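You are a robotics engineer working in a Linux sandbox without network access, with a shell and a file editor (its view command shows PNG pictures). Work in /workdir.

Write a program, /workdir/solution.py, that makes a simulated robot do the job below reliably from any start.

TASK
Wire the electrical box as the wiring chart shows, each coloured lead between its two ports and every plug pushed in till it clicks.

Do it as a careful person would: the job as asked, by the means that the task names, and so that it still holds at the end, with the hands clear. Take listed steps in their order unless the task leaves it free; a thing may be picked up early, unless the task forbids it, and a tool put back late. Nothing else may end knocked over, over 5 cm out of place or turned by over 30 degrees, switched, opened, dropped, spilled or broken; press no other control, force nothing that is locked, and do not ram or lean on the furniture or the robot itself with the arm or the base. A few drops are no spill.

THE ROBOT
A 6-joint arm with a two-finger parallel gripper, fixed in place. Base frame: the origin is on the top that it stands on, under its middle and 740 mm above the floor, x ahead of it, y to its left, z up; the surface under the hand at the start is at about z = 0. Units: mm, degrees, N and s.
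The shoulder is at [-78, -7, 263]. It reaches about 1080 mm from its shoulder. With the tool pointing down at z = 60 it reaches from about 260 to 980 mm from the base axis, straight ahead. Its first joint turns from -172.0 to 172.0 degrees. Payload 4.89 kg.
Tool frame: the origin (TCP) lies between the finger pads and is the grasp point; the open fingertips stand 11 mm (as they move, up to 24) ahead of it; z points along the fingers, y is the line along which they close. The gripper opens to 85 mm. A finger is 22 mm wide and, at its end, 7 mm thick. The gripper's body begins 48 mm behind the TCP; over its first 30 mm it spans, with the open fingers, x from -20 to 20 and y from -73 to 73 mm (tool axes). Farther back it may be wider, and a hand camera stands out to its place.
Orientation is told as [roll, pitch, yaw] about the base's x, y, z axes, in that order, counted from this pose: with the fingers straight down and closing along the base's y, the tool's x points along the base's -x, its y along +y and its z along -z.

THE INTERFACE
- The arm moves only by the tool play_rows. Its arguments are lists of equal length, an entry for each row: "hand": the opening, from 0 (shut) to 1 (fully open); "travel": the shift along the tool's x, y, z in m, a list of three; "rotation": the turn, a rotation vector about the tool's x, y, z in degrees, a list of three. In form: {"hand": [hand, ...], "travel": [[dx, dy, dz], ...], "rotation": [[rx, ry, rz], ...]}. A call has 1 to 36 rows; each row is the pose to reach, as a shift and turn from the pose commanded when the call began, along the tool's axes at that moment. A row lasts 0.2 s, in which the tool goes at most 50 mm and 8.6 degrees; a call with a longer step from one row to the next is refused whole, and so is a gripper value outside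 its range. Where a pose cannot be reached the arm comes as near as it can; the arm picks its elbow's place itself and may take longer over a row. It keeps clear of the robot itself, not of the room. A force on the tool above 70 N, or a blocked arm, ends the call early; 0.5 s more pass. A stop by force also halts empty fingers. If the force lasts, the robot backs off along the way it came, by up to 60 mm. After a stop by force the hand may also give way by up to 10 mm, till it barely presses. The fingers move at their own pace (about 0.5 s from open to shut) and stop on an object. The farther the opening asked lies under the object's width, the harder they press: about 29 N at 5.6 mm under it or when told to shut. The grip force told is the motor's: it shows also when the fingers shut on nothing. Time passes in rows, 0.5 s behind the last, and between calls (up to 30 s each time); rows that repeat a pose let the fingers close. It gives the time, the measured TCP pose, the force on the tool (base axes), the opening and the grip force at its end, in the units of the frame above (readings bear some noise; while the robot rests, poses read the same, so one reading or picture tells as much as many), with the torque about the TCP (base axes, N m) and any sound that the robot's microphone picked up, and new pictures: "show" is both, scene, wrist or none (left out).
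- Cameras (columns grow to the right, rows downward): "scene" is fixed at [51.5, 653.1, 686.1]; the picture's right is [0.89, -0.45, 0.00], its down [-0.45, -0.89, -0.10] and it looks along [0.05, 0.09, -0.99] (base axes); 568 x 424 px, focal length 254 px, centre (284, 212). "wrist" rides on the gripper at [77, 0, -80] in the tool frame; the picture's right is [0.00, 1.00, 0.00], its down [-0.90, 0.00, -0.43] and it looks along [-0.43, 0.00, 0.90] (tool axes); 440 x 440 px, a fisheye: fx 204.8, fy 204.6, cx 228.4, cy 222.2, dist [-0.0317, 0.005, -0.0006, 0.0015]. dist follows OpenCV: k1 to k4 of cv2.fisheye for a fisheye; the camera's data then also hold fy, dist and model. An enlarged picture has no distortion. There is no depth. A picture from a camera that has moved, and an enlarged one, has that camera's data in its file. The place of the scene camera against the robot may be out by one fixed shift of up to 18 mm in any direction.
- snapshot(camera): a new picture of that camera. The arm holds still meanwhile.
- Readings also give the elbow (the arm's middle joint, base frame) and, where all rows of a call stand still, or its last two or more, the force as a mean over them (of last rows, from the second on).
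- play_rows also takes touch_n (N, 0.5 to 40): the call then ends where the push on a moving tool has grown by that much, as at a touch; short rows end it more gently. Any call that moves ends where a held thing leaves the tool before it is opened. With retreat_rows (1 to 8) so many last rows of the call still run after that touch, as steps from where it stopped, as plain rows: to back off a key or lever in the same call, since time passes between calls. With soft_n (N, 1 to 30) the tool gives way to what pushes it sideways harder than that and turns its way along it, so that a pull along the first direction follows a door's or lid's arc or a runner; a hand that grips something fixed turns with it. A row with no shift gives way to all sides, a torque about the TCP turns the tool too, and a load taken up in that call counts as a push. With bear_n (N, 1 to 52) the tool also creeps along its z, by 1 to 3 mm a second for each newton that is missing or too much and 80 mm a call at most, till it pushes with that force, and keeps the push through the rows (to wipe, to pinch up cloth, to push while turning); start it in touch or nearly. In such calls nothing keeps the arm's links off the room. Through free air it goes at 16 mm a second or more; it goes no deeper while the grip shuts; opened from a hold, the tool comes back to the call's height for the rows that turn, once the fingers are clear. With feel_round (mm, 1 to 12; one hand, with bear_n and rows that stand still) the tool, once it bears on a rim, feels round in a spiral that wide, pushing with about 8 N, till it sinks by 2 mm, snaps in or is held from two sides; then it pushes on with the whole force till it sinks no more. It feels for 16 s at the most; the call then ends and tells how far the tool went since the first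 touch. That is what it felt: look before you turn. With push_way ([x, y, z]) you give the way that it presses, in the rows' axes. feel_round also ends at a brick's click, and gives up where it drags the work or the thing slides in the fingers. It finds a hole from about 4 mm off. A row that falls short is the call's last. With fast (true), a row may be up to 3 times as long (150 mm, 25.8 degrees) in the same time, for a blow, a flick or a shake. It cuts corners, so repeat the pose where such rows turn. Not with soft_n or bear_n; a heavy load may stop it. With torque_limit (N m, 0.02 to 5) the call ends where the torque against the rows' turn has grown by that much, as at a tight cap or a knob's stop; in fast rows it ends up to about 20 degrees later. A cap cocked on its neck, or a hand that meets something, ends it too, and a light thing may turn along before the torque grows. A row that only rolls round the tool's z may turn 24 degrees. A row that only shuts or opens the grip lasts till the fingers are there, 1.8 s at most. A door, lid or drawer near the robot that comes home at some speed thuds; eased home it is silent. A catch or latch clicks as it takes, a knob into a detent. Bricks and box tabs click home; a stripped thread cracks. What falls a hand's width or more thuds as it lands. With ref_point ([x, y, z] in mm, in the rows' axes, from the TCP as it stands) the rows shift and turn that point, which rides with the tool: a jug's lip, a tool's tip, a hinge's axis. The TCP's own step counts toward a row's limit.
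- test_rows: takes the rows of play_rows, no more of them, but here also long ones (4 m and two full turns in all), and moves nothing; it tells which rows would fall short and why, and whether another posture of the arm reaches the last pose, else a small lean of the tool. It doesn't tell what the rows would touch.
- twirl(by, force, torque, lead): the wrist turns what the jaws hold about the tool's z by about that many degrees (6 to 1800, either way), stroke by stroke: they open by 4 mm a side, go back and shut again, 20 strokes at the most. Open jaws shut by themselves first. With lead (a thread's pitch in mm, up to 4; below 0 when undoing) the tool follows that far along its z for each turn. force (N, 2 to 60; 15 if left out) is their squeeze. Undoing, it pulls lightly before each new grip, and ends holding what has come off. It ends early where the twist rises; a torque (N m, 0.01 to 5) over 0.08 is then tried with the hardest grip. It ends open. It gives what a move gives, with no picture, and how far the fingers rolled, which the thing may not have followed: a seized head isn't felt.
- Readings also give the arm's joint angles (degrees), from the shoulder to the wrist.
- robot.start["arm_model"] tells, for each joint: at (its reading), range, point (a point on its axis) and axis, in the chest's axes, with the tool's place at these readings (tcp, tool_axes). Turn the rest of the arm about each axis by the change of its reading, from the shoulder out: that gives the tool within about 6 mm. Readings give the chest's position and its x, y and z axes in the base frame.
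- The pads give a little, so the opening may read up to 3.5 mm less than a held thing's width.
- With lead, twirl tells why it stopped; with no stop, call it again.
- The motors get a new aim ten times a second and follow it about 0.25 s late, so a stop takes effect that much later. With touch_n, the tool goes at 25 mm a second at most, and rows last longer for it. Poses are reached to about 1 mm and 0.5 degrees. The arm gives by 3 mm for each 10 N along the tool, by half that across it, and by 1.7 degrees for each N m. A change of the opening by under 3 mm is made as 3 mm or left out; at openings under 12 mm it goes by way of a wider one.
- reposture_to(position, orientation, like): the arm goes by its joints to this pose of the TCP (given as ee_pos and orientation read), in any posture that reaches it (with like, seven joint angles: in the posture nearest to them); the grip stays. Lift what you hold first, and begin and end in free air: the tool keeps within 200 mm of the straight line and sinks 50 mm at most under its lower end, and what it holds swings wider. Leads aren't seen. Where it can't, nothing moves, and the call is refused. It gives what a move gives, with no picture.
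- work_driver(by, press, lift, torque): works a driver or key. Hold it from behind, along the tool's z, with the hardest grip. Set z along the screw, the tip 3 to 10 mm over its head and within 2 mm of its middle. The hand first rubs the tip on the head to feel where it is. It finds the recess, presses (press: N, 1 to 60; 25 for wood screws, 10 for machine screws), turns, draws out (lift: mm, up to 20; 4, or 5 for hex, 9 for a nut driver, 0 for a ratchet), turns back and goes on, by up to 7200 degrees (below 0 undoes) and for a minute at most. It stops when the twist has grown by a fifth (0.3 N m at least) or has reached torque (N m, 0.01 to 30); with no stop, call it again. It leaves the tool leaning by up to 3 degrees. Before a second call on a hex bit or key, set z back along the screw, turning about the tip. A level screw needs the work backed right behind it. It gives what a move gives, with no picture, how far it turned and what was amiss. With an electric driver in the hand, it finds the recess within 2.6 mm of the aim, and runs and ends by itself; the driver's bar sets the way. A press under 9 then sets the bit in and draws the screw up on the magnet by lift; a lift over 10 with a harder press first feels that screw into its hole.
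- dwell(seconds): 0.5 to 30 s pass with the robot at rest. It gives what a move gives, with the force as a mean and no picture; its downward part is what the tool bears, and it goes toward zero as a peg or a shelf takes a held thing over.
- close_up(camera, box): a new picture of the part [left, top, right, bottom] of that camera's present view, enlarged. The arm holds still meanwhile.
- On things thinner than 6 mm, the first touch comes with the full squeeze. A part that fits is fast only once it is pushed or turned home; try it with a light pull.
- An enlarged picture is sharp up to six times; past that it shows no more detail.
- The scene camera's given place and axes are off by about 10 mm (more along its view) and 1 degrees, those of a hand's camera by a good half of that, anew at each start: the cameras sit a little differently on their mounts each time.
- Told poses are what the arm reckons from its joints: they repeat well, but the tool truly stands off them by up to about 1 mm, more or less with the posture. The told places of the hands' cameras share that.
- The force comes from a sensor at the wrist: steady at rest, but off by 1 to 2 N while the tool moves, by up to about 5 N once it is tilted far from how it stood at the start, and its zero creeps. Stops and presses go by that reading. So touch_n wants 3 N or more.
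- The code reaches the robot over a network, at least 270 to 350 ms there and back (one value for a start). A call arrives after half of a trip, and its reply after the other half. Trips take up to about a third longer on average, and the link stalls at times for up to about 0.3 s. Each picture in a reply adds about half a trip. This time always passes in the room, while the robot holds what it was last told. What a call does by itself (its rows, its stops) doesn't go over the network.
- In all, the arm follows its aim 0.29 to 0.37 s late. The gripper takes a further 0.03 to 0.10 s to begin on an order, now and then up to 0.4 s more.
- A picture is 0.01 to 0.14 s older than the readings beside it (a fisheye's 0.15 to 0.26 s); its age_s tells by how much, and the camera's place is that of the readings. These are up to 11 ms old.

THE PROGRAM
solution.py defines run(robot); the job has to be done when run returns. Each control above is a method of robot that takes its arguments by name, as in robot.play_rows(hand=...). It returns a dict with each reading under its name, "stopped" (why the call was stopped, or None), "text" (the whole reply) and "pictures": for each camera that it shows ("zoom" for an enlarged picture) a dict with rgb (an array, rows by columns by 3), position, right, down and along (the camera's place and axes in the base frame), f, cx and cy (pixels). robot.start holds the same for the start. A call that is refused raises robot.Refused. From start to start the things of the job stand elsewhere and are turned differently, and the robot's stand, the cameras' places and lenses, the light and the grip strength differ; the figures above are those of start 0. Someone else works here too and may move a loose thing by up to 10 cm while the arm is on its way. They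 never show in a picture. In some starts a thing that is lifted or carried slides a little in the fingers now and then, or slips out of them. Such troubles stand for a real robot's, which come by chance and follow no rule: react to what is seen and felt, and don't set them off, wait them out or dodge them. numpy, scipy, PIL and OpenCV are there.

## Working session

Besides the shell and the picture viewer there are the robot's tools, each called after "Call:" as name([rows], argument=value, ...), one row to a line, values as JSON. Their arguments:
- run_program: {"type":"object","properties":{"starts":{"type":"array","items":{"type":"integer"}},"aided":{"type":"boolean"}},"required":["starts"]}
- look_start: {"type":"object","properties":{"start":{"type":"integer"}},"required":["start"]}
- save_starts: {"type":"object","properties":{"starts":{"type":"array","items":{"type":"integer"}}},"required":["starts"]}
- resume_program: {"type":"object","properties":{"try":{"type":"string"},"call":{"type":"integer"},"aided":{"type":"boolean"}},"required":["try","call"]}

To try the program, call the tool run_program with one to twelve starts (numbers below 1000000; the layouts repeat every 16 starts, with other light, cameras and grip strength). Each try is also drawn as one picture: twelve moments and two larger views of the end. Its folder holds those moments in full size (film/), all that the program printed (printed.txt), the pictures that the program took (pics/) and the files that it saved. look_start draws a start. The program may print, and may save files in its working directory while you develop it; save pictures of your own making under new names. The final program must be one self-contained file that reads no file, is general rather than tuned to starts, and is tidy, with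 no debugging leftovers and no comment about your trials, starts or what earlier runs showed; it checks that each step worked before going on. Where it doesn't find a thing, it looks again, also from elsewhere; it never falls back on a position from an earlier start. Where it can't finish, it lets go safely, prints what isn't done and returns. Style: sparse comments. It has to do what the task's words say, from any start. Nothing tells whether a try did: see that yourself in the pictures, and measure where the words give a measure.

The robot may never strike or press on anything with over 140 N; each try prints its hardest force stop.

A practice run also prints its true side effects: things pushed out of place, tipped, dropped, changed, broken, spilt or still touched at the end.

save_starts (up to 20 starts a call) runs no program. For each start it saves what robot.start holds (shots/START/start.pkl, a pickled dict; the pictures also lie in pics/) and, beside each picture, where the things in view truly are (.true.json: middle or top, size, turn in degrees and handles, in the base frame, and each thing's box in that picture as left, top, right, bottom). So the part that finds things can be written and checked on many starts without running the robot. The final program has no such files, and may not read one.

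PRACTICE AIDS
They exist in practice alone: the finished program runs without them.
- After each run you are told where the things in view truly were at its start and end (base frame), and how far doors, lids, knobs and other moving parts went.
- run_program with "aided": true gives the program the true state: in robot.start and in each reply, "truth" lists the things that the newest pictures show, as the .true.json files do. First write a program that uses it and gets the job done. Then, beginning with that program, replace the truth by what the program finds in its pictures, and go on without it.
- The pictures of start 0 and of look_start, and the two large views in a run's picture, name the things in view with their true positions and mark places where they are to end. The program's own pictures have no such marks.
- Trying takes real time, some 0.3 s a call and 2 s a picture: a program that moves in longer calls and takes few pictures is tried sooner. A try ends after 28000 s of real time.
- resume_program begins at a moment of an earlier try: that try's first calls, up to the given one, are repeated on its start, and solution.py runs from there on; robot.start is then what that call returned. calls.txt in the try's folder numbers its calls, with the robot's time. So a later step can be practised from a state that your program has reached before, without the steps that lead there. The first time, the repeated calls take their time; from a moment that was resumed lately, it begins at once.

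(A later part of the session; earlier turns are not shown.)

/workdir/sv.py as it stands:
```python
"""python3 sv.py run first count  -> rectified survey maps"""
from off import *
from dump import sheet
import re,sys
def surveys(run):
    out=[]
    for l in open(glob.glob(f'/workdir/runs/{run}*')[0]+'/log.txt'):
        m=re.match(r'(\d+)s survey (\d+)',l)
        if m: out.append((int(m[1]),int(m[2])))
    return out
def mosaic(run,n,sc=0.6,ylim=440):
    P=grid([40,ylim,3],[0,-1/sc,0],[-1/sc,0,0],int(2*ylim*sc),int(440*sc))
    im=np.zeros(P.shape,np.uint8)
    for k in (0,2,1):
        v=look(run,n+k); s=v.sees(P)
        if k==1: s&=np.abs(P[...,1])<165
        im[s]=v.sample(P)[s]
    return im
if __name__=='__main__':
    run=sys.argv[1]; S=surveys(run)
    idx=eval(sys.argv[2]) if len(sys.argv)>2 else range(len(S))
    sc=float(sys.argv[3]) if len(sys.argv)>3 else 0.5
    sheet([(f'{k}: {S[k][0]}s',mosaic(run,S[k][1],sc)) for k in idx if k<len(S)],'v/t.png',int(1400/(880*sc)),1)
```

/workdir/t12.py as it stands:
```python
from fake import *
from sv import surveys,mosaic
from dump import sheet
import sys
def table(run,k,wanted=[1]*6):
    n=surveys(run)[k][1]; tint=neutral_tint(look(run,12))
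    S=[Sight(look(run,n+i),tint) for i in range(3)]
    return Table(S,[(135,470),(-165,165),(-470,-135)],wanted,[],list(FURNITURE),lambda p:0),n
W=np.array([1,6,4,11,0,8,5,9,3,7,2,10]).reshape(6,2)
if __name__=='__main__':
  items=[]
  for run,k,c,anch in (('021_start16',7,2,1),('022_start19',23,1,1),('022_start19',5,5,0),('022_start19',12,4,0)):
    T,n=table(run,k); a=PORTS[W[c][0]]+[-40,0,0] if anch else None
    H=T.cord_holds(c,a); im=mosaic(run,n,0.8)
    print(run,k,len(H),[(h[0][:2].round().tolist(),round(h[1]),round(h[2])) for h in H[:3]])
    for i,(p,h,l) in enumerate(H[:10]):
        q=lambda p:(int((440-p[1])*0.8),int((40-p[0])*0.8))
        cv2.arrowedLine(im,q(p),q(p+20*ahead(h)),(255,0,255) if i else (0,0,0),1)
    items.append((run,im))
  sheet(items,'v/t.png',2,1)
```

```bash
cd /workdir && sed -n 520,660p src/g_job.py; cat src/f_table.py; cat src/x_lay.py; cat src/z_debug.py
```

```text
        arm, hand, plug = self.arm, self.hand, self.hand.held
        options = [(np.linalg.norm(place[:2] - plug.place[:2]) / 75 + abs(swing) / 120 + 3 * ramp(abs(swing), 100, 160) + 0.4 * self.crowding(place)
                    + 1.5 * max(0, self.tries_at(plug.colour, place[:3], 75) - 1), place, swing) for place, swing in self.resting_places()]
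        for (_, place, swing), flip in sorted(itertools.product(options, (0, 180)), key=lambda pair: pair[0][0] + pair[1] / 90):
            held = [arm.unwound(compose(raised(place, height), hand.grip)) for height in (30, 45)]
            if (abs(held[0][3] - hand.taken_at[3] - swing) < 90 and arm.within_joints(held) and arm.clearance(held, GRASP_OPENING) > 12
                    and self.serves(place, port, flip)):
                yield place

    def staging_ways(self, port):
        """Ways to where the held plug can be taken better: before its port, in the open, or at least nearer the middle."""
        hand = self.hand
        if self.anchor(hand.held.colour) is None and hand.holds_flat:
            places = [pose_at((x, PORTS[port, 1] + aside, 30)) for aside in (0, -25, 25) for x in (-100, -80, -125)]
            for place in itertools.islice((place for place in sorted(places, key=self.crowding) if self.serves(place, port, 0)), 2):
                yield from self.lane_ways(port, place)
        for place in itertools.islice(self.free_places(port), 6):
            yield from self.low_ways(place)
        now = hand.plug_pose
        for share, height in itertools.product((0.45, 0.25), (max(now[2], 30), 115)):
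            goal = pose_at([*(now[:2] + share * (np.array([-260, 0]) - now[:2])), height], now[3])
            yield [([raised(now, height), goal, pose_at([*goal[:2], 30], now[3])], 20, 3)]

    def transfer(self, plug, port):
        """Plugs a plug in; one that cannot be held for that is laid where it can."""
        hand, loose = self.hand, self.anchor(plug.colour) is None
        if self.pick(plug, port) and hand.carry(self.lane_ways(port, before(port)) if loose else self.low_ways(before(port))):
            self.tried.add(port)
            if hand.insert(port):
                self.note(port, plug.colour)
                self.attempts[plug.colour].clear()
                self.misses = [miss for miss in self.misses if miss[0] != plug.colour]
                log("SEATED", port)
                return
        if not hand.carry(self.staging_ways(port)):
            raise Trouble("there is no way to carry the plug")
        hand.lay_down(hand.plug_pose)
        log("STAGED")

    def still_end(self, colour):
        """The end of a lead that is to stay where it is while the other is drawn out."""
        plugs = sorted((plug for plug in self.table.plugs if plug.colour == colour), key=lambda plug: self.curl(plug) == self.far)
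        cells = MAP[self.table.masks[colour]]
        if self.anchor(colour) is not None or not len(cells):
            return self.anchor(colour)
        return plugs[self.attempts[colour]["tug"] % len(plugs)].place if plugs else cells[cells[:, 0].argmax()]

    def pulls(self, colour, pose, hold, origin):
        """Ways to pull a cord so that its loose end follows onto the open mat, with their costs."""
        stub, depth = LEAD_LENGTH + 20 - hold.length, 160 if self.anchor(colour) is None else 230
        strangers = [other for other in range(len(COLOURS)) if other != colour]
        for x, y in itertools.product(range(-130, -281, -15), range(-330, 331, 20)):
            goal = np.array([x, y, hold.point[2]])
            span, trail = np.linalg.norm(goal - origin), hold.end - goal
            slack = span < 0.85 * hold.length or self.anchor(colour) is None
            if slack and np.linalg.norm(trail) > np.linalg.norm(hold.end - hold.point) + 45:
                end = goal + trail * min(1.0, stub / np.linalg.norm(trail))
                cost = abs(end[0] + depth) / 25 + max(0, abs(end[1]) - 260) / 25 + max(0, 0.7 * hold.length - span) / 40
                cost += np.linalg.norm(goal - hold.point) / 150 + 0.3 * self.table.litter(strangers, [goal, end], 50)
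                goal = pose_at([x, y, pose[2] + 3], pose[3] + np.clip(wrap(bearing(trail) - bearing(hold.end - hold.point)), -30, 30))
                yield cost, [shifted((7 * pose + goal) / 8, 16 * UP), shifted(goal, 14 * UP), goal]

    def tug(self, colour):
        """Brings a lead into the open by its cord, where its plugs are hidden or out of reach."""
        self.survey(0)
        arm, origin = self.arm, self.still_end(colour)
        holds = self.table.cord_holds(colour, origin)
        holds = holds[2 * self.attempts[colour]["tug"]::2][:12] + holds[:4] + holds[-4:]
        self.attempts[colour]["tug"] += 1
        for hold, flip in itertools.product(holds, (0, 180)):
            pose = pose_at([*hold.point[:2], FINGER_TIP + 1], hold.heading + flip)
            offset = self.hand.approach(pose)
            if offset is None:
                continue
            options = sorted(self.pulls(colour, pose, hold, origin), key=lambda pair: pair[0])
            ways = (way for _, way in options[:25] if arm.within_joints(way) and all(abs(arm.unwound(p)[3] - arm.unwound(pose)[3]) < 90 for p in way)
                    and arm.clearance(arm.line(pose, way, 15.0), GRASP_OPENING, also=self.hand.cords) > 4)
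            for way in itertools.islice(ways, 3):
                if arm.travel(shifted(pose, offset), GRASP_OPENING, then=[pose, *way]):
                    log("TUG", COLOURS[colour], pose, hold.length, hold.end, way[-1])
                    self.hand.take_cord(colour, pose)
                    arm.go(way, step=12, ease=4, rest=1)
                    self.hand.release()
                    self.on_top(colour)
                    return
        raise Trouble("no part of the cord can be taken")

    def step(self, vantage):
        """Does the next thing that the pictures call for; returns the vantage to look from next, or None at the end."""
        if self.tried:
            self.inspect(vantage)
        due = self.due()
        if self.seated and (not due or min(due.values()) > 5 and max(self.seated) < 6 and not self.gauged):
            for port, plug in self.gauge().items():
                log("PROUD", port, plug)
                self.presses[port] += 1
                self.hand.press_again(plug, port)
                return 0
            self.gauged = True
        if not due:
            return None
        self.survey(vantage)
        colour, plug = self.choose(due)
        if plug is None and vantage == 0:
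            return 1 + self.attempts[colour]["tug"] % 2
        self.attempts[colour]["all"] += 1
        if plug is None:
            self.tug(colour)
        else:
            log("next", plug, due[colour])
            self.misses.append((colour, plug.place))
            self.transfer(plug, due[colour])
        return 0

    def work(self):
        vantage = 0
        for _ in range(ROUNDS):
            try:
                vantage = self.step(vantage)
            except (Trouble, self.arm.robot.Refused) as trouble:
                log("TROUBLE", trouble)
                self.hand.let_go()
                vantage = 0
            if vantage is None:
                break
        self.visit(SURVEY_POSES, 0)


def run(robot):
    job = None
    try:
        job = Job(Arm(robot))
        job.work()
    except (Trouble, robot.Refused) as trouble:
        print("Stopped:", trouble)
    if job is None:
        print("Not done: no lead is plugged in.")
        return
    job.survey(0)  # debug
    missing = [f"{COLOURS[colour]} in {PORT_NAMES[port]}" for colour in range(len(COLOURS)) for port in job.open_ports(colour)]
    print("Not done: " + ", ".join(missing) if missing else "All six leads are plugged in as the chart shows.")


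# ---------------------------------------------------------------- the leads on the table, and where to take hold

MAP = grid([TABLE_EDGE + 10, -480, 3], [1, 0, 0], [0, 1, 0], 330, 960)
NEAR = grid([-45, -30, 0], [1, 0, 0], [0, 1, 0], 91, 61)
GRASP_OPENING = 28.0
Hold = collections.namedtuple("Hold", "point heading length end")


def band(points, width):
    """The cells of the map along a line through points on the table."""
    cells = np.zeros(MAP.shape[:2], np.uint8)
    cv2.polylines(cells, [(np.array(points)[:, :2] - MAP[0, 0, :2]).round().astype(np.int32)], False, 1, width)
    return cells > 0


def without_specks(mask):
    """Where leads cross, their colours mix into specks of a third."""
    _, pieces, stats, _ = cv2.connectedComponentsWithStats(cv2.medianBlur(mask.astype(np.uint8), 3))
    return (pieces > 0) & (stats[pieces, 4] > 80)


class Table:
    """The loose plugs, and a map of the cords, from pictures taken at one place above the mat."""

    def __init__(self, sights, spans, wanted, seated, solids, doubt):
        self.sights = sights
        found = [plug for sight, (low, high) in zip(sights, spans) for colour in np.flatnonzero(wanted)
                 for plug in find_plugs(sight, colour, (TABLE_EDGE + 5, low), (70, high), seated, solids)]
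        found = [plug for plug in distinct(found) if plug.score > (0.6 if plug.colour == WHITE else 0.4)]
        found.sort(key=lambda plug: doubt(plug) - plug.score)
        self.plugs = [plug for colour, count in enumerate(wanted) for plug in [p for p in found if p.colour == colour][:count]]
        masks = np.max([sight.leads(MAP) * sight.cores(MAP) for sight in sights], 0) > 0.5
        self.masks = np.array([without_specks(mask) for mask in masks])

    def sight_of(self, plug):
        return min(self.sights, key=lambda sight: np.linalg.norm(sight.view.project(plug.place) - len(sight.light) / 2))

    def others(self, plug):
        return [other for other in self.plugs if np.linalg.norm(other.place - plug.place) > 14]

    def partner(self, plug):
        return next((other for other in self.others(plug) if other.colour == plug.colour), None)

    def breaks(self, colour, other):
        """How often the other lead interrupts this one in the pictures, by lying over it."""
        own = self.masks[colour].astype(np.uint8)
        for plug in self.plugs:
            if plug.colour == colour:
                own |= band(plug.points([[-12, 0, 0], [-27, 0, 0]]), 5)
        _, pieces, stats, _ = cv2.connectedComponentsWithStats(own)
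        joined = cv2.connectedComponents(own | cv2.dilate(self.masks[other].astype(np.uint8), np.ones((7, 7))))[1]
        groups = [joined[pieces == k][0] for k in np.flatnonzero(stats[:, 4] > 30)[1:]]
        return len(groups) - len(set(groups))

    def meet(self, colour, other):
        """Whether two leads touch or cross."""
        own, strange = (np.any([self.masks[k]] + [band(plug.points([[-22, 0, 0], [20, 0, 0]]), 12) for plug in self.plugs if plug.colour == k], 0)
                        for k in (colour, other))
        return np.sum((cv2.dilate(strange.astype(np.uint8), np.ones((8, 8))) > 0) & own & (MAP[..., 0] < -50)) > 6

    def litter(self, colours, points, width):
        """The area of these leads, in square centimetres, along a line on the table."""
        return float(self.masks[:, band(points, width)][list(colours)].any(0).sum()) / 100

    def beside(self, cells, reach):
        """The loose plugs that lie within reach of these cells of the map."""
        return frozenset(plug for plug in self.plugs if np.any(cells & band([plug.place, plug.place], 2 * reach)))

    def cord_holds(self, colour, origin):
        """Clear, straight places in the half of a cord that is farther from the origin, best first."""
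        own = self.masks[colour].astype(np.uint8)
        bodies = cv2.morphologyEx(own, cv2.MORPH_OPEN, np.ones((12, 12)))
        room = cv2.distanceTransform(1 - (bodies | np.delete(self.masks, colour, 0).any(0)), cv2.DIST_L2, 3)
        cells = MAP[own > 0]
        if len(cells) < 60:
            return []
        picked = np.unique(cells // 7, axis=0, return_index=True)[1]
        points, room = cells[picked], room[own > 0][picked]
        gaps = np.linalg.norm(points[:, None] - points, axis=2)
        start = np.linalg.norm(points - origin, axis=1)
        lengths = start.min() + dijkstra(gaps * (gaps < 35), indices=start.argmin())
        ends = [plug.place for plug in self.plugs if plug.colour == colour and np.linalg.norm(plug.place - origin) > 5]
        end = ends[0] if ends else points[np.where(np.isfinite(lengths), lengths, 0).argmax()]
        holds = []
        for k in np.flatnonzero((lengths > 130) & (lengths < LEAD_LENGTH) & (room > 13)):
            near = cells[np.linalg.norm(cells - points[k], axis=1) < 18]
            _, spread, axes = np.linalg.svd(near - near.mean(0), full_matrices=False)
            if len(near) > 60 and spread[1] < 0.35 * spread[0]:
                holds.append((min(room[k], 24) + 0.15 * lengths[k], Hold(near.mean(0), bearing(axes[0]), lengths[k], end)))
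        return [hold for _, hold in sorted(holds, key=lambda pair: -pair[0])]


class Grasp:
    """A way to take a plug: the tool's lean, its turn, how far forward, and how high the fingertips stay."""

    def __init__(self, tilt, roll, flip, along, low):
        self.lean, self.along, self.low = (flip, tilt, roll), along, low

    def cost(self, direct):
        """Leaning back suits plugging in; for a plug that has to be laid down again, upright is best."""
        flip, tilt, roll = self.lean
        leaning = abs(abs(tilt) - TILT) / 40 + flip / 180 if direct else 2.0 + abs(tilt) / 40 + flip / 400
        return leaning + abs(roll) / 15 + abs(self.along + 1.5) / 16 + self.low / 20

    def local(self, plug, level=False):
        """The tool in the plug's axes; with level, as it is once the pads have squared the plug up."""
        flip, tilt, roll = self.lean
        pose = pose_at((0, 0, 0), flip, tilt, 0 if level else roll)
        across, closing, along = tool_axes(pose).T
        height = self.low + FINGER_HALF * abs(across[2]) + 18 * abs(closing[2]) - plug.half_height
        return shifted(pose, [self.along, 0, height] + 0.1 * tilt * ahead(flip) - FINGER_TIP * along)

    def pose(self, plug):
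        """The tool on the bench, raised where a fingertip would meet the table."""
        pose = compose(plug.upright, self.local(plug))
        across, closing, along = tool_axes(pose).T
        lowest = pose[2] + FINGER_TIP * along[2] - FINGER_HALF * abs(across[2]) - 18 * abs(closing[2])
        up = turn(plug.upright[3:])[:, 2]
        return shifted(pose, up / up[2] * max(0.0, 1.0 - lowest))

    def obstruction(self, plug, around):
        """How much lies where the fingers would come down and close."""
        cords, bodies, cover = around
        pose = self.local(plug, True)
        across, _, along = tool_axes(pose).T
        x, y = NEAR[..., 0], np.abs(NEAR[..., 1])

        def under(height):
            offset = np.stack([x, 0 * x, 0 * x + height - plug.half_height], -1) - pose[:3]
            return (np.abs(offset @ across) < FINGER_HALF + 1.5) & (offset @ along < FINGER_TIP + 0.5)
        swept = (y > plug.half_width) & (y < GRASP_OPENING / 2 + 9)
        low, high = under(4.2) * (self.low < 4.2), under(8) | under(13)
        return float(np.sum(swept * (cords * (low / 12 + high / 250) + bodies * high / 8) + cover * high / 3))


PLUGGING_GRASPS = [Grasp(sign * back, 0, flip, along, low) for sign, flip in ((1, 0), (-1, 180))
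                   for back in (35, 29, 41, 52) for along in (-1.5, -6) for low in (1.5, 5.2)]
GRASPS = PLUGGING_GRASPS + [Grasp(*values) for values in itertools.product(
    (15, 0, -15), (0, -10, 10, -20, 20), (0, 180), (0, -13, 13), (1.5, 5.2))]
GRASPS += [Grasp(-sign * 30, 0, flip, along, low) for sign, flip in ((1, 0), (-1, 180)) for along in (0, 13) for low in (1.5, 5.2)]


def surroundings(plug, sight, others, plugged):
    """Maps round a plug, in its axes: cords beside it, higher things beside it, and cords over it."""
    ground = plug.place * [1, 1, 0] + NEAR @ turn([plug.heading, 0, 0]).T
    cords = sight.leads(ground + 3 * UP, [plug]).max(0)
    high = sight.leads(ground + 11 * UP, [plug])
    bodies = cv2.morphologyEx(high.max(0), cv2.MORPH_OPEN, np.ones((10, 10)))
    bodies = np.maximum(bodies, 0.3 * high[plugged].max(0, initial=0) * (ground[..., 0] > -135))
    for other in others:
        local = (ground + other.place[2] * UP - other.place) @ other.axes
        bodies = np.maximum(bodies, (np.abs(local[..., 0] - 2) < 24) & (np.abs(local[..., 1]) < BODY[1]))
    on_top = sight.leads(ground + (plug.place[2] + plug.half_height + 2) * UP)
    strange = np.delete(on_top, plug.colour, 0).max(0) * (on_top[plug.colour] < 0.3)
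    return cords, bodies, cv2.erode(strange, np.ones((2, 2))) * (np.abs(NEAR[..., 0]) < 15) * (np.abs(NEAR[..., 1]) < 6)


_EE = np.array([[-103.8, 606.9, 349.6], [613.1, -93.0, 366.2], [519.4, 79.8, 421.4], [477.7, 67.4, 314.2], [456.0, 375.4, 389.6], [560.3, 78.9, 367.5], [369.2, 240.9, 330.9], [-180.6, 576.9, 366.7], [408.2, 297.9, 347.0], [417.6, 316.3, 369.4], [52.0, -526.6, 414.1], [577.5, -164.3, 344.1], [434.4, 212.4, 370.8], [-205.3, 511.9, 327.6], [435.0, -63.2, 360.7], [537.0, 83.4, 341.1]])
MODES = [
    [(-186, 139, 390, 40), (-186, 139, 340, 40), (-195, 0, 170, 32), (-100, 0, 70, 0)],
    [(-218, 172, 390, 45), (-218, 172, 320, 45), (-160, 0, 230, 35), (-125, -65, 165, 15), (-100, -25, 70, 0)],
    [(-225, 130, 390, 0), (-225, 130, 320, 0), (-155, -20, 230, -15), (-118, -80, 165, -25), (-100, -25, 70, -10)],
    [(-233, 114, 390, -35), (-233, 114, 320, -35), (-158, -30, 230, -35), (-118, -85, 165, -35), (-100, -25, 70, -15)]]
PICK = {0: 0, 1: 1, 2: 2, 3: 3, 4: 0, 5: 1, 7: 2, 8: 3, 9: 0, 10: 1, 11: 2, 15: 3, 6: 2, 12: 2, 13: 3, 14: 3}


def _lane_ways(self, port, goal):
    hand, plug, y = self.hand, self.hand.held, PORTS[port, 1]
    if hand.plug_pose[2] > 30 or self.in_lane(plug):
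        yield [([pose_at((-100, y, 70)), goal], 20, 3)]
    side, below = self.curl(plug), (self.table.partner(plug) or plug).place
    for (inward, height), short in itertools.product(((0.0, HANG), (0.3, HANG), (0.6, HANG - 30)), (0, 40, 80)):
        lift = pose_at((np.clip(below[0] + 30, -190, -90), below[1] * (1 - inward), 280), plug.upright[3] * (1 - inward))
        if hand.winding([hand.plug_pose, lift]) > 150:
            lift[3] = plug.heading
        path = [pose_at((x, y + side * (dy - short * (z > 300)), min(z, height)), side * h) for x, dy, z, h in MODES[self.mode]] + [goal]
        if hand.winding(path) < 150:
            yield [([lift], 30, 3), ([raised(lift, height)], 8, 2), (path[:1], 22, 5), (path[1:], 25, 5)]


def _due(self):
    return {c: p for c, p in _due0(self).items() if p < 6}


_due0 = Job.due
Job.lane_ways, Job.due = _lane_ways, _due
Job.gauge = lambda self: log("gauge", 0) or {}
_jinit = Job.__init__


def _ji(self, arm):
    _jinit(self, arm)
    self.mode = PICK[int(np.linalg.norm(_EE - arm.robot.start["ee_pos"], axis=1).argmin())]
    log("MODE", self.mode, self.far)


Job.__init__ = _ji


import pickle as _pk
_n = [0]
def log(*a):
    def f(x):
        if isinstance(x, Plug): return f"<{COLOURS[x.colour]} {f(x.pose)} {x.score:.2f}>"
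        if isinstance(x, np.ndarray): return "[" + " ".join(f(v) for v in x.tolist()) + "]"
        if isinstance(x, (list, tuple)): return "(" + " ".join(f(v) for v in x) + ")"
        if isinstance(x, (float, np.floating)): return f"{x:.2f}" if abs(x) < 2 else f"{x:.1f}"
        return str(x)
    with open("log.txt", "a") as o: print(f"{_arm[0].reading['time']:.0f}s" if _arm else "", *[f(x) for x in a], file=o)
_arm = []
_init = Arm.__init__
def _new(self, robot):
    _init(self, robot); _arm.append(self)
Arm.__init__ = _new
_look = Arm.look
def _keep(self, *a, **k):
    v = _look(self, *a, **k); _n[0] += 1
    _pk.dump(dict(picture=v.picture, frame=self.frame.values, mount=self.mount, pose=self.pose, time=self.reading["time"]), open(f"look{_n[0]:03d}.pkl", "wb"))
    v.number = _n[0]
    return v
Arm.look = _keep

_play = Arm._play
def _told(self, rows, **k):
    s = _play(self, rows, **k)
    if s and "touch_n" not in k: log("STOP", s[:60], rows[-1], self.pose, self.force)
    return s
Arm._play = _told
```

```bash
cd /workdir && cat src/a_base.py src/b_arm.py
```

```text
"""Wires the electrical box: reads the chart, then plugs each lead into its two ports.

Work is done in a bench frame: origin on the table under the middle of the port face,
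x into the box, y to the left, z up. A pose is (x, y, z, heading, tilt, roll), in mm and degrees.
"""
import collections
import functools
import itertools
import math

import cv2
import numpy as np
from numpy.lib.stride_tricks import sliding_window_view
from scipy.optimize import least_squares, linear_sum_assignment
from scipy.sparse.csgraph import dijkstra
from scipy.spatial.transform import Rotation as Rot

COLOURS = ("red", "orange", "yellow", "green", "blue", "white")
WHITE = COLOURS.index("white")
HUES = np.array([4.0, 36.0, 54.0, 146.0, -150.0])
PORT_NAMES = ("1", "2", "3", "4", "5", "6", "COMP", "FAN", "PUMP", "VALVE", "FLOW", "ALARM")
PORTS = np.array([[0.0, pitch * (2.5 - i), z] for pitch, z in ((64, 40), (76, 106)) for i in range(6)])
MAT_HALF = (145.0, 420.0)
MAT_MIDDLE = -165.0
TABLE_EDGE = -340.0
BODY = np.array([16.0, 9.0, 7.0])
NOSE = np.array([5.0, 5.4, 3.4])
LEAD_LENGTH = 300.0
FINGER_TIP = 23.5
FINGER_HALF = 11.0
FULL_OPEN = 85.0
TILT = 35.0
DOWN = np.diag([-1.0, 1.0, -1.0])
UP = np.array([0.0, 0.0, 1.0])


class Trouble(Exception):
    """A step did not work; the caller looks again and decides anew."""


def unit(v):
    return v / np.linalg.norm(v, axis=-1, keepdims=True)


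def wrap(angle):
    return (angle + 180.0) % 360.0 - 180.0


def ahead(heading):
    return np.array([math.cos(math.radians(heading)), math.sin(math.radians(heading)), 0.0])


def bearing(way):
    return math.degrees(math.atan2(way[1], way[0]))


def turn(angles):
    """Axes (forward, left, up) for rows of (heading, tilt, roll); tilt lifts the front."""
    a = np.asarray(angles, float)
    return Rot.from_euler("ZXY", np.stack([a[..., 0], a[..., 2], -a[..., 1]], -1), degrees=True).as_matrix()


def angles_of(axes):
    heading, roll, dip = Rot.from_matrix(axes).as_euler("ZXY", degrees=True)
    return np.array([heading, -dip, roll])


def tool_axes(pose):
    return turn(np.asarray(pose, float)[..., 3:]) @ DOWN


def ramp(values, low, high):
    return np.clip((values - low) / (high - low), 0, 1)


def pose_at(point, heading=0.0, tilt=0.0, roll=0.0):
    return np.array([*point, heading, tilt, roll], float)


def shifted(pose, by):
    return np.concatenate([pose[:3] + by, pose[3:]])


def compose(pose, local):
    axes = turn(pose[3:])
    return np.concatenate([pose[:3] + axes @ local[:3], angles_of(axes @ turn(local[3:]))])


def inverse(pose):
    axes = turn(pose[3:]).T
    return np.concatenate([-axes @ pose[:3], angles_of(axes)])


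def raised(pose, height):
    return shifted(pose, UP * max(0.0, height - pose[2]))


def grid(origin, along_u, along_v, width, height):
    u, v = np.meshgrid(np.arange(width), np.arange(height))
    return np.asarray(origin, float) + u[..., None] * np.asarray(along_u) + v[..., None] * np.asarray(along_v)


def pixels(image, uv):
    """Bilinear values of an image at any array of pixel positions."""
    flat = np.ascontiguousarray(uv, np.float32).reshape(-1, 2)
    padded = np.concatenate([flat, np.zeros((-len(flat) % 512, 2), np.float32)]).reshape(-1, 512, 2)
    out = cv2.remap(image, padded, None, cv2.INTER_LINEAR, borderMode=cv2.BORDER_REPLICATE)
    return out.reshape(-1, *image.shape[2:])[:len(flat)].reshape(*uv.shape[:-1], *image.shape[2:])


class Block:
    """A box that the arm has to stay out of."""

    def __init__(self, low, high, pose=(0, 0, 0, 0, 0, 0)):
        self.low, self.high = np.array(low, float), np.array(high, float)
        self.place, self.axes = np.array(pose[:3], float), turn(pose[3:])

    def distance(self, points):
        local = (points - self.place) @ self.axes
        return np.linalg.norm(np.maximum(np.maximum(self.low - local, local - self.high), 0), axis=-1)


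class Frame:
    """Where the bench lies in the robot's base frame."""

    def __init__(self, x=0.0, y=0.0, z=0.0, heading=0.0):
        self.values = np.array([x, y, z, heading], float)
        self.origin = self.values[:3]
        self.axes = turn([heading, 0, 0])


class View:
    """A picture with its camera, in a given frame and with a correction of the camera's mount."""

    def __init__(self, picture, frame, mount=None):
        self.picture = picture
        self.rgb = picture.get("rgb")
        axes = np.stack([picture["right"], picture["down"], picture["along"]], 1).astype(float)
        place = np.array(picture["position"], float)
        if mount is not None:
            place = place + axes @ mount[:3]
            axes = axes @ Rot.from_rotvec(mount[3:], degrees=True).as_matrix()
        self.place = frame.axes.T @ (place - frame.origin)
        self.axes = frame.axes.T @ axes
        self.focal = np.array([picture["f"], picture.get("fy", picture["f"])], float)
        self.centre = np.array([picture["cx"], picture["cy"]], float)
        self.dist = picture["dist"] if picture.get("model") == "fisheye" else None

    def project(self, points):
        p = (np.asarray(points, float) - self.place) @ self.axes
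        if self.dist is None:
            return self.centre + self.focal * p[..., :2] / np.maximum(p[..., 2:], 1.0)
        radius = np.linalg.norm(p[..., :2], axis=-1, keepdims=True) + 1e-9
        angle = np.arctan2(radius, p[..., 2:])
        bent = angle * np.polyval([*self.dist[::-1], 1.0], angle ** 2)
        return self.centre + self.focal * p[..., :2] * bent / radius

    def sees(self, points, margin=2.0):
        uv = self.project(points)
        size = np.array(self.rgb.shape[1::-1])
        seen = np.all((uv > margin) & (uv < size - 1 - margin), -1) & ((points - self.place) @ self.axes[:, 2] > 20)
        if self.dist is not None:
            seen &= np.linalg.norm(uv - self.centre, axis=-1) < 0.48 * size[0]
        return seen

    def sample(self, points, image=None):
        return pixels(self.rgb if image is None else image, self.project(points))


# ---------------------------------------------------------------- the arm

HOME = np.array([-170.0, 0.0, 220.0, 0.0, 10.0, 0.0])


def hand_spheres(opening):
    """Rows of (x, y, z, radius) in tool axes that cover the hand behind the pads."""
    half = opening / 2
    rows = [(0, 0, -78, 24), (0, 0, -115, 40), (0, 0, -150, 40), (0, 0, -190, 42),
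            (84, 0, -92, 24), (55, 0, -115, 10), (-43, 0, -98, 18), (-43, 0, -116, 18)]
    for side, x in itertools.product((-1, 1), (-8, 8)):
        rows += [(0.5 * x, side * (half + 7), -2, 8), (x, side * (half + 12), -20, 12),
                 (x, side * (half + 24), -27, 11), (x, side * (half / 2 + 39), -48, 12),
                 (x, side * (half / 4 + 55), -70, 13), (x, side * 28, -76, 14)]
    return np.array(rows, float)


class Arm:
    """Moves the tool along checked paths and takes pictures with the wrist camera."""

    def __init__(self, robot):
        self.robot = robot
        self.reading = robot.start
        self.frame = Frame()
        self.mount = np.zeros(6)
        self.opening = min(FULL_OPEN, robot.start["grip_width"])
        self.aim = self.measured()
        self.heard = ""
        self.solids = []
        self.lens = {k: v for k, v in robot.start["pictures"]["wrist"].items() if k != "rgb"}
        self.size = robot.start["pictures"]["wrist"]["rgb"].shape[0]
        camera = View(self.lens, self.frame)
        self.camera_place = self.aim[1].T @ (camera.place - self.aim[0])
        self.camera_axes = self.aim[1].T @ camera.axes
        self._measure_links(robot.start)

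    def _measure_links(self, start):
        model = start["arm_model"]
        base, shoulder, _, elbow, wrist1, wrist2, flange = np.array(model["point"]) + start["chest position"]
        side, tool = np.array(model["axis"][1]), np.array(model["axis"][6])
        wrist3 = flange - tool * ((flange - wrist2) @ tool)
        self.base = base
        self.upper = np.linalg.norm(np.cross(elbow - shoulder, side))
        self.fore = np.linalg.norm(np.cross(wrist1 - elbow, side))
        self.offsets = [(p - base) @ side for p in (shoulder, elbow, wrist3)]
        self.wrist = np.linalg.norm(wrist3 - wrist2)
        self.tool = np.linalg.norm(np.array(model["tcp"]) + start["chest position"] - wrist3)
        self.ranges = np.array(model["range"], float)

    def measured(self):
        angles = Rot.from_euler("xyz", self.reading["orientation"], degrees=True)
        return np.array(self.reading["ee_pos"], float), angles.as_matrix() @ DOWN

    def to_base(self, poses):
        return np.asarray(poses)[..., :3] @ self.frame.axes.T + self.frame.origin, self.frame.axes @ tool_axes(poses)

    def to_bench(self, place, axes):
        return self.unwound(np.concatenate([self.frame.axes.T @ (place - self.frame.origin),
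                                            angles_of(self.frame.axes.T @ axes @ DOWN)]))

    @property
    def pose(self):
        return self.to_bench(*self.measured())

    @property
    def width(self):
        return self.reading["grip_width"]

    @property
    def force(self):
        return self.frame.axes.T @ np.array(self.reading.get("mean force", self.reading["ft_force"]), float)

    def solve(self, poses):
        """Inverse kinematics in the start's posture: joint angles and spheres along the links."""
        place, axes = self.to_base(np.atleast_2d(poses))
        along = axes[:, :, 2]
        wrist3 = place - self.tool * along
        out = wrist3 - self.base
        swing = np.arctan2(out[:, 1], out[:, 0]) - np.arcsin(np.clip(self.offsets[2] / np.hypot(*out[:, :2].T), -1, 1))
        radial = np.stack([np.cos(swing), np.sin(swing), 0 * swing], 1)
        side = np.cross(UP, radial)
        link = unit(np.cross(along, side))
        wrist2 = wrist3 - self.wrist * link
        reach, rise = np.sum((wrist2 - self.base) * radial, 1), wrist2[:, 2] - self.base[2]
        cosine = (reach ** 2 + rise ** 2 - self.upper ** 2 - self.fore ** 2) / (2 * self.upper * self.fore)
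        bend = np.arccos(np.clip(cosine, -1, 1))
        lean = np.arctan2(reach, rise) - np.arctan2(self.fore * np.sin(bend), self.upper + self.fore * np.cos(bend))
        roll = np.arctan2(np.sum(along * np.cross(link, -axes[:, :, 0]), 1), np.sum(link * -axes[:, :, 0], 1))
        elbow = self.base + self.upper * (radial * np.sin(lean)[:, None] + UP * np.cos(lean)[:, None])
        wrist1 = wrist2 - side * (self.offsets[2] - self.offsets[1])
        centres = [wrist3, wrist3 - 15 * along, wrist2, wrist2 - 15 * link, wrist1, wrist1 - 15 * side,
                   (wrist1 + wrist2) / 2] + [wrist1 + t * (elbow - wrist1) for t in (0.15, 0.3, 0.45, 0.6)]
        centres = (np.stack(centres, 1) - self.frame.origin) @ self.frame.axes
        return np.degrees(np.stack([swing, lean, bend, roll], 1)), centres

    def unwound(self, pose):
        """The same pose, with its heading counted so that the last joint stays within its range."""
        pose = np.array(pose, float)
        swing, _, _, roll = self.solve(pose)[0][0]
        straight = swing - roll - self.frame.values[3]
        pose[3] = straight + wrap(pose[3] - straight)
        return pose

    def within_joints(self, poses):
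        joints = self.solve(poses)[0]
        limits = self.ranges[[0, 1, 3, 6]] + [[2, -2], [2, -2], [10, 0], [2, -2]]
        return bool(np.all(joints > limits[:, 0]) and np.all(joints < limits[:, 1]))

    def clearance(self, poses, opening, tips=False, table=True, also=()):
        """The least distance of the links and the hand, with or without its fingertips, from solids and table."""
        poses = np.atleast_2d(poses)
        links, hand = self.solve(poses)[1], hand_spheres(opening)
        if tips:
            hand = np.concatenate([hand, [(x, y * (opening / 2 + 3), z, 6) for x in (-6, 6) for y in (-1, 1) for z in (8, 18)]])
        centres = np.concatenate([poses[:, None, :3] + hand[:, :3] @ tool_axes(poses).transpose(0, 2, 1), links], 1)
        radii = np.concatenate([hand[:, 3], np.full(links.shape[1], 58.0)])
        gaps = [solid.distance(centres) for solid in [*self.solids, *also]] + [centres[..., 2] + 1e3 * (not table)]
        return float(np.min(np.array(gaps) - radii))

    def line(self, start, poses, step, swing=7.0, ease=1):
        """Rows through the poses; running means over so many rows ease the ends and the corners."""
        points = np.array([start] + [self.unwound(p) for p in poses])
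        change = np.diff(points, axis=0)
        cost = np.maximum(np.linalg.norm(change[:, :3], axis=1) / step, np.linalg.norm(change[:, 3:], axis=1) / swing)
        knots = np.concatenate([[0], np.cumsum(cost + 1e-6)])
        count = math.ceil(knots[-1])
        window = np.ones(ease if count > 2 else 1)
        window = np.convolve(window, window) if ease > 3 else window
        at = np.arange(2 - len(window), count + len(window)) / count * knots[-1]
        return np.stack([np.convolve(np.interp(at, knots, column), window / window.sum(), "valid") for column in points.T], 1)

    def _relative(self, rows, opening):
        place, axes = self.to_base(rows)
        turns = Rot.from_matrix(self.aim[1].T @ axes).as_rotvec(degrees=True)
        for last, this in zip(turns, turns[1:]):
            if np.linalg.norm(this - last) > 200:
                this -= 360 * unit(this)
        return dict(hand=[float(np.clip(opening / FULL_OPEN, 0, 1))] * len(rows),
                    travel=((place - self.aim[0]) @ self.aim[1] / 1000).tolist(), rotation=turns.tolist())

    def reaches(self, poses):
        """Asks the robot whether it can go through the poses without meeting itself."""
        if not self.within_joints(poses):
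            return False
        rows = [self.to_bench(*self.aim)]
        for pose in poses:
            change = self.unwound(pose) - rows[-1]
            parts = 1 + int(abs(change[3]) // 80)
            rows += [rows[-1] + change * (k + 1) / parts for k in range(parts)]
        try:
            return "fall short" not in self.robot.test_rows(**self._relative(np.array(rows[1:]), self.opening))["text"]
        except self.robot.Refused:
            return False

    def route(self, goal, opening, then=(), heights=(150, 230, 90, 300)):
        """A clear way to a pose over the leads, from where further poses can be reached too; or None."""
        start = self.to_bench(*self.aim)
        margin = min(12.0, self.clearance([start, goal], opening, True) - 1.0)
        if not self.within_joints([goal, *then]) or self.clearance(goal, opening, True) < 5:
            return None
        ways = [[raised(start, height), raised(goal, height), goal] for height in heights]
        ways.insert(0 if np.linalg.norm(goal[:3] - start[:3]) < 60 else 1, [goal])
        upright = pose_at(raised(start, 230)[:3], start[3])
        ways += [[raised(start, 150), HOME, raised(goal, 150), goal], [upright, HOME, raised(goal, 150), goal], [HOME, goal]]
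        clear = (way for way in ways if self.clearance(self.line(start, way, 15.0), opening, True) > margin)
        return next((way for way in itertools.islice(clear, 4 if then else 8) if self.reaches([*way, *then])), None)

    def travel(self, goal, opening, **options):
        way = self.route(goal, opening, **options)
        return way is not None and not self.follow(way, opening=opening, rest=2)

    def _play(self, rows, **options):
        self.reading = self.robot.play_rows(**self._relative(rows, self.opening), **options)
        text = self.reading["text"]
        self.heard += " ".join(line for line in text.splitlines() if line.startswith("heard"))
        stopped = self.reading["stopped"] or ("out of reach" if "out of reach" in text else None)
        self.aim = self.measured() if stopped or "bear_n" in options else self.to_base(rows[-1])
        return stopped

    def follow(self, poses, step=45.0, ease=2, opening=None, rest=0, **options):
        """Goes through the poses; returns why it was stopped, or None."""
        if opening is not None:
            self.opening = opening
        rows = self.line(self.to_bench(*self.aim), poses, step, ease=ease)
        rows = np.concatenate([rows, np.repeat(rows[-1:], rest, 0)])
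        while len(rows):
            count = min(36, len(rows))
            while abs(rows[count - 1, 3] - rows[0, 3]) > 140:
                count -= 1
            stopped = self._play(rows[:count], **options)
            if stopped:
                return stopped
            rows = rows[count:]
        return None

    def go(self, poses, **options):
        stopped = self.follow(poses, **options)
        if stopped:
            raise Trouble(stopped)

    def settle(self, pose, tolerance=0.35):
        """Takes out what is left between the tool and a pose that it has just been sent to."""
        for _ in range(2):
            error = self.pose - self.unwound(pose)
            if np.linalg.norm(error[:3]) < tolerance and np.abs(error[3:]).max() < 0.4:
                break
            self.aim = self.measured()
            self.go([pose], rest=2)

    def grip(self, opening):
        self.opening = opening
        self._play(np.repeat([self.to_bench(*self.aim)], 3, 0))

    def press(self, way, force, rows=5, **options):
        """Stands still and bears with the force along a way given in the bench frame."""
        way = self.aim[1].T @ self.frame.axes @ way
        return self._play(np.repeat([self.to_bench(*self.aim)], rows, 0), bear_n=force, push_way=way.tolist(), **options)

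    def camera(self, pose=None):
        """The wrist camera at a pose, without a picture."""
        place, axes = self.measured() if pose is None else self.to_base(pose)
        right, down, along = (axes @ self.camera_axes).T
        lens = dict(self.lens, position=place + axes @ self.camera_place, right=right, down=down, along=along)
        return View(lens, self.frame, self.mount)

    def snapshot(self):
        return View(self.robot.snapshot(camera="wrist")["pictures"]["wrist"], self.frame, self.mount)

    def look(self, points, margin=4.0):
        """An enlarged wrist picture that takes in the points; the arm is at rest and free."""
        uv = self.camera().project(points).reshape(-1, 2)
        low, high = uv.min(0), uv.max(0)
        half = float(np.clip((high - low).max() / 2 + margin, self.size / 12, self.size * 0.3))
        u, v = np.clip((low + high) / 2, half, self.size - half)
        reply = self.robot.close_up(camera="wrist", box=[int(u - half), int(v - half), int(u + half), int(v + half)])
        self.aim = self.measured()
        return View(reply["pictures"]["zoom"], self.frame, self.mount)
```

```bash
cd /workdir && ls; ls -d */033* 2>/dev/null | head -3; cat rep.py | head -40; cat t19.py; cat t16.py; cat t24.py
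```

```text
ba.py
ba2.py
cal6.pkl
cal6b.pkl
dump.py
e1.py
ed.py
exp1.py
exp2.py
exp3.py
expc.py
fake.py
lib.py
m1.py
m2.py
m3.py
matf.py
mk.sh
mont.py
off.py
pics
rep.py
rep.sh
runs
shots
solution.py
src
src_030
src_031
st.py
start0
sv.py
t1.py
t10.py
t11.py
t12.py
t13.py
t14.py
t15.py
t16.py
t17.py
t18.py
t19.py
t2.py
t20.py
t21.py
t22.py
t23.py
t24.py
t25.py
t26.py
t27.py
t28.py
t29.py
t3.py
t30.py
t31.py
t32.py
t4.py
t5.py
t6.py
t7.py
t8.py
t9.py
tile.py
v
runs/033_start16
runs/033_start17
runs/033_start18
import glob,re,sys,itertools
ab={'the plug has been moved':'moved','the plug is not where it was':'notthere','no part of the cord can be taken':'nohold','the plug is propped up':'propped','other leads lie on the plug':'covered','the fingers did not close on the plug':'noclose','the plug slipped out':'slip','there is no way to carry the plug':'nocarry','the plug did not go in':'notin','a finger came down on something':'finger','no grasp reaches the plug':'nograsp','the cord is not where it was':'nocord','the fingers did not close on the cord':'nopinch'}
for r in sorted(glob.glob(f'runs/{sys.argv[1]}*')):
    out=[];k=-1
    for l in open(r+'/log.txt'):
        w=l.split()
        if w[1]=='survey': k+=1
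        if w[1]=='next': out.append(f'|{k}{w[2][1]}')
        if w[1]=='SEATED': out.append('='+w[2])
        if w[1]=='STAGED': out.append('~')
        if w[1]=='TUG': out.append(f'|{k}TUG{w[2][0]}')
        if w[1] in('SLID','NOTIN'): out.append(' '+w[1])
        if w[1] in('GONE','PROUD'): out.append(f' {w[1]}{w[2]}')
        if w[1]=='STOP': out.append(' STOP'+('F' if 'force' in l else 'L' if 'left' in l else 'R'))
        if w[1]=='TROUBLE': out.append(' '+ab.get(' '.join(w[2:]),' '.join(w[2:6])))
    print(r[5:],''.join(out),'OK' if 'All six' in open(r+'/printed.txt').read() else 'FAIL')
from sv import *
items=[]
for r in sorted(glob.glob(f'runs/{sys.argv[1]}*')):
    run=os.path.basename(r); S=surveys(run)
    t=[int(l.split('s')[0]) for l in open(r+'/log.txt') if ' gauge ' in l]
    if not t: continue
    k=next(k for k,s in enumerate(S) if s[0]>t[0])
    for kk in ((0,k) if len(sys.argv)>2 else (k,)): items.append((f'{run[-2:]} {kk}',mosaic(run,S[kk][1],0.4,430)[8:156]))
sheet(items,'v/t.png',4,1)
from sv import *
items=[]
for a in sys.argv[1:]:
    run,ks=a.split(':'); S=surveys(run)
    items+=[(f'{run[-2:]} {k}: {S[k][0]}s',mosaic(run,S[k][1],0.52)) for k in eval(ks+',') if k<len(S)]
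sheet(items,'v/t.png',3,1)
from t12 import *
def job(run,lay,seated):
    arm=fake(run,lay); J=Job.__new__(Job); J.arm=arm; J.wiring=W; J.seated={}; J.furniture=list(arm.solids); J.hand=Hand(arm,None)
    J.far=-np.sign((arm.frame.axes.T @ -arm.frame.origin)[1]); J.laid=np.zeros(6); J.misses=[]; J.attempts=[collections.Counter() for _ in COLOURS]
    for p in seated: J.note(p,int(np.argwhere(W==p)[0,0]))
    return J
if __name__=='__main__':
  for p in range(6):
    J=job('030_start48',0,[q for q in range(12) if q!=p and q!=W[W[:,0]==p][0,1]])
    pl=Plug(0,pose_at((0,0,7)))
    print(p,[(g.lean[:2],g.along,g.low,round(J.arm.clearance(compose(plug_at(p,SEATED),g.local(pl,True)),18))) for g in PLUGGING_GRASPS if g.along==-1.5 and g.low==1.5])
    print('   single uppers that bar', [q for q in range(6,12) if not job('030_start48',0,[q]).hand.suits(p,PLUGGING_GRASPS[0].local(pl,True))])
```

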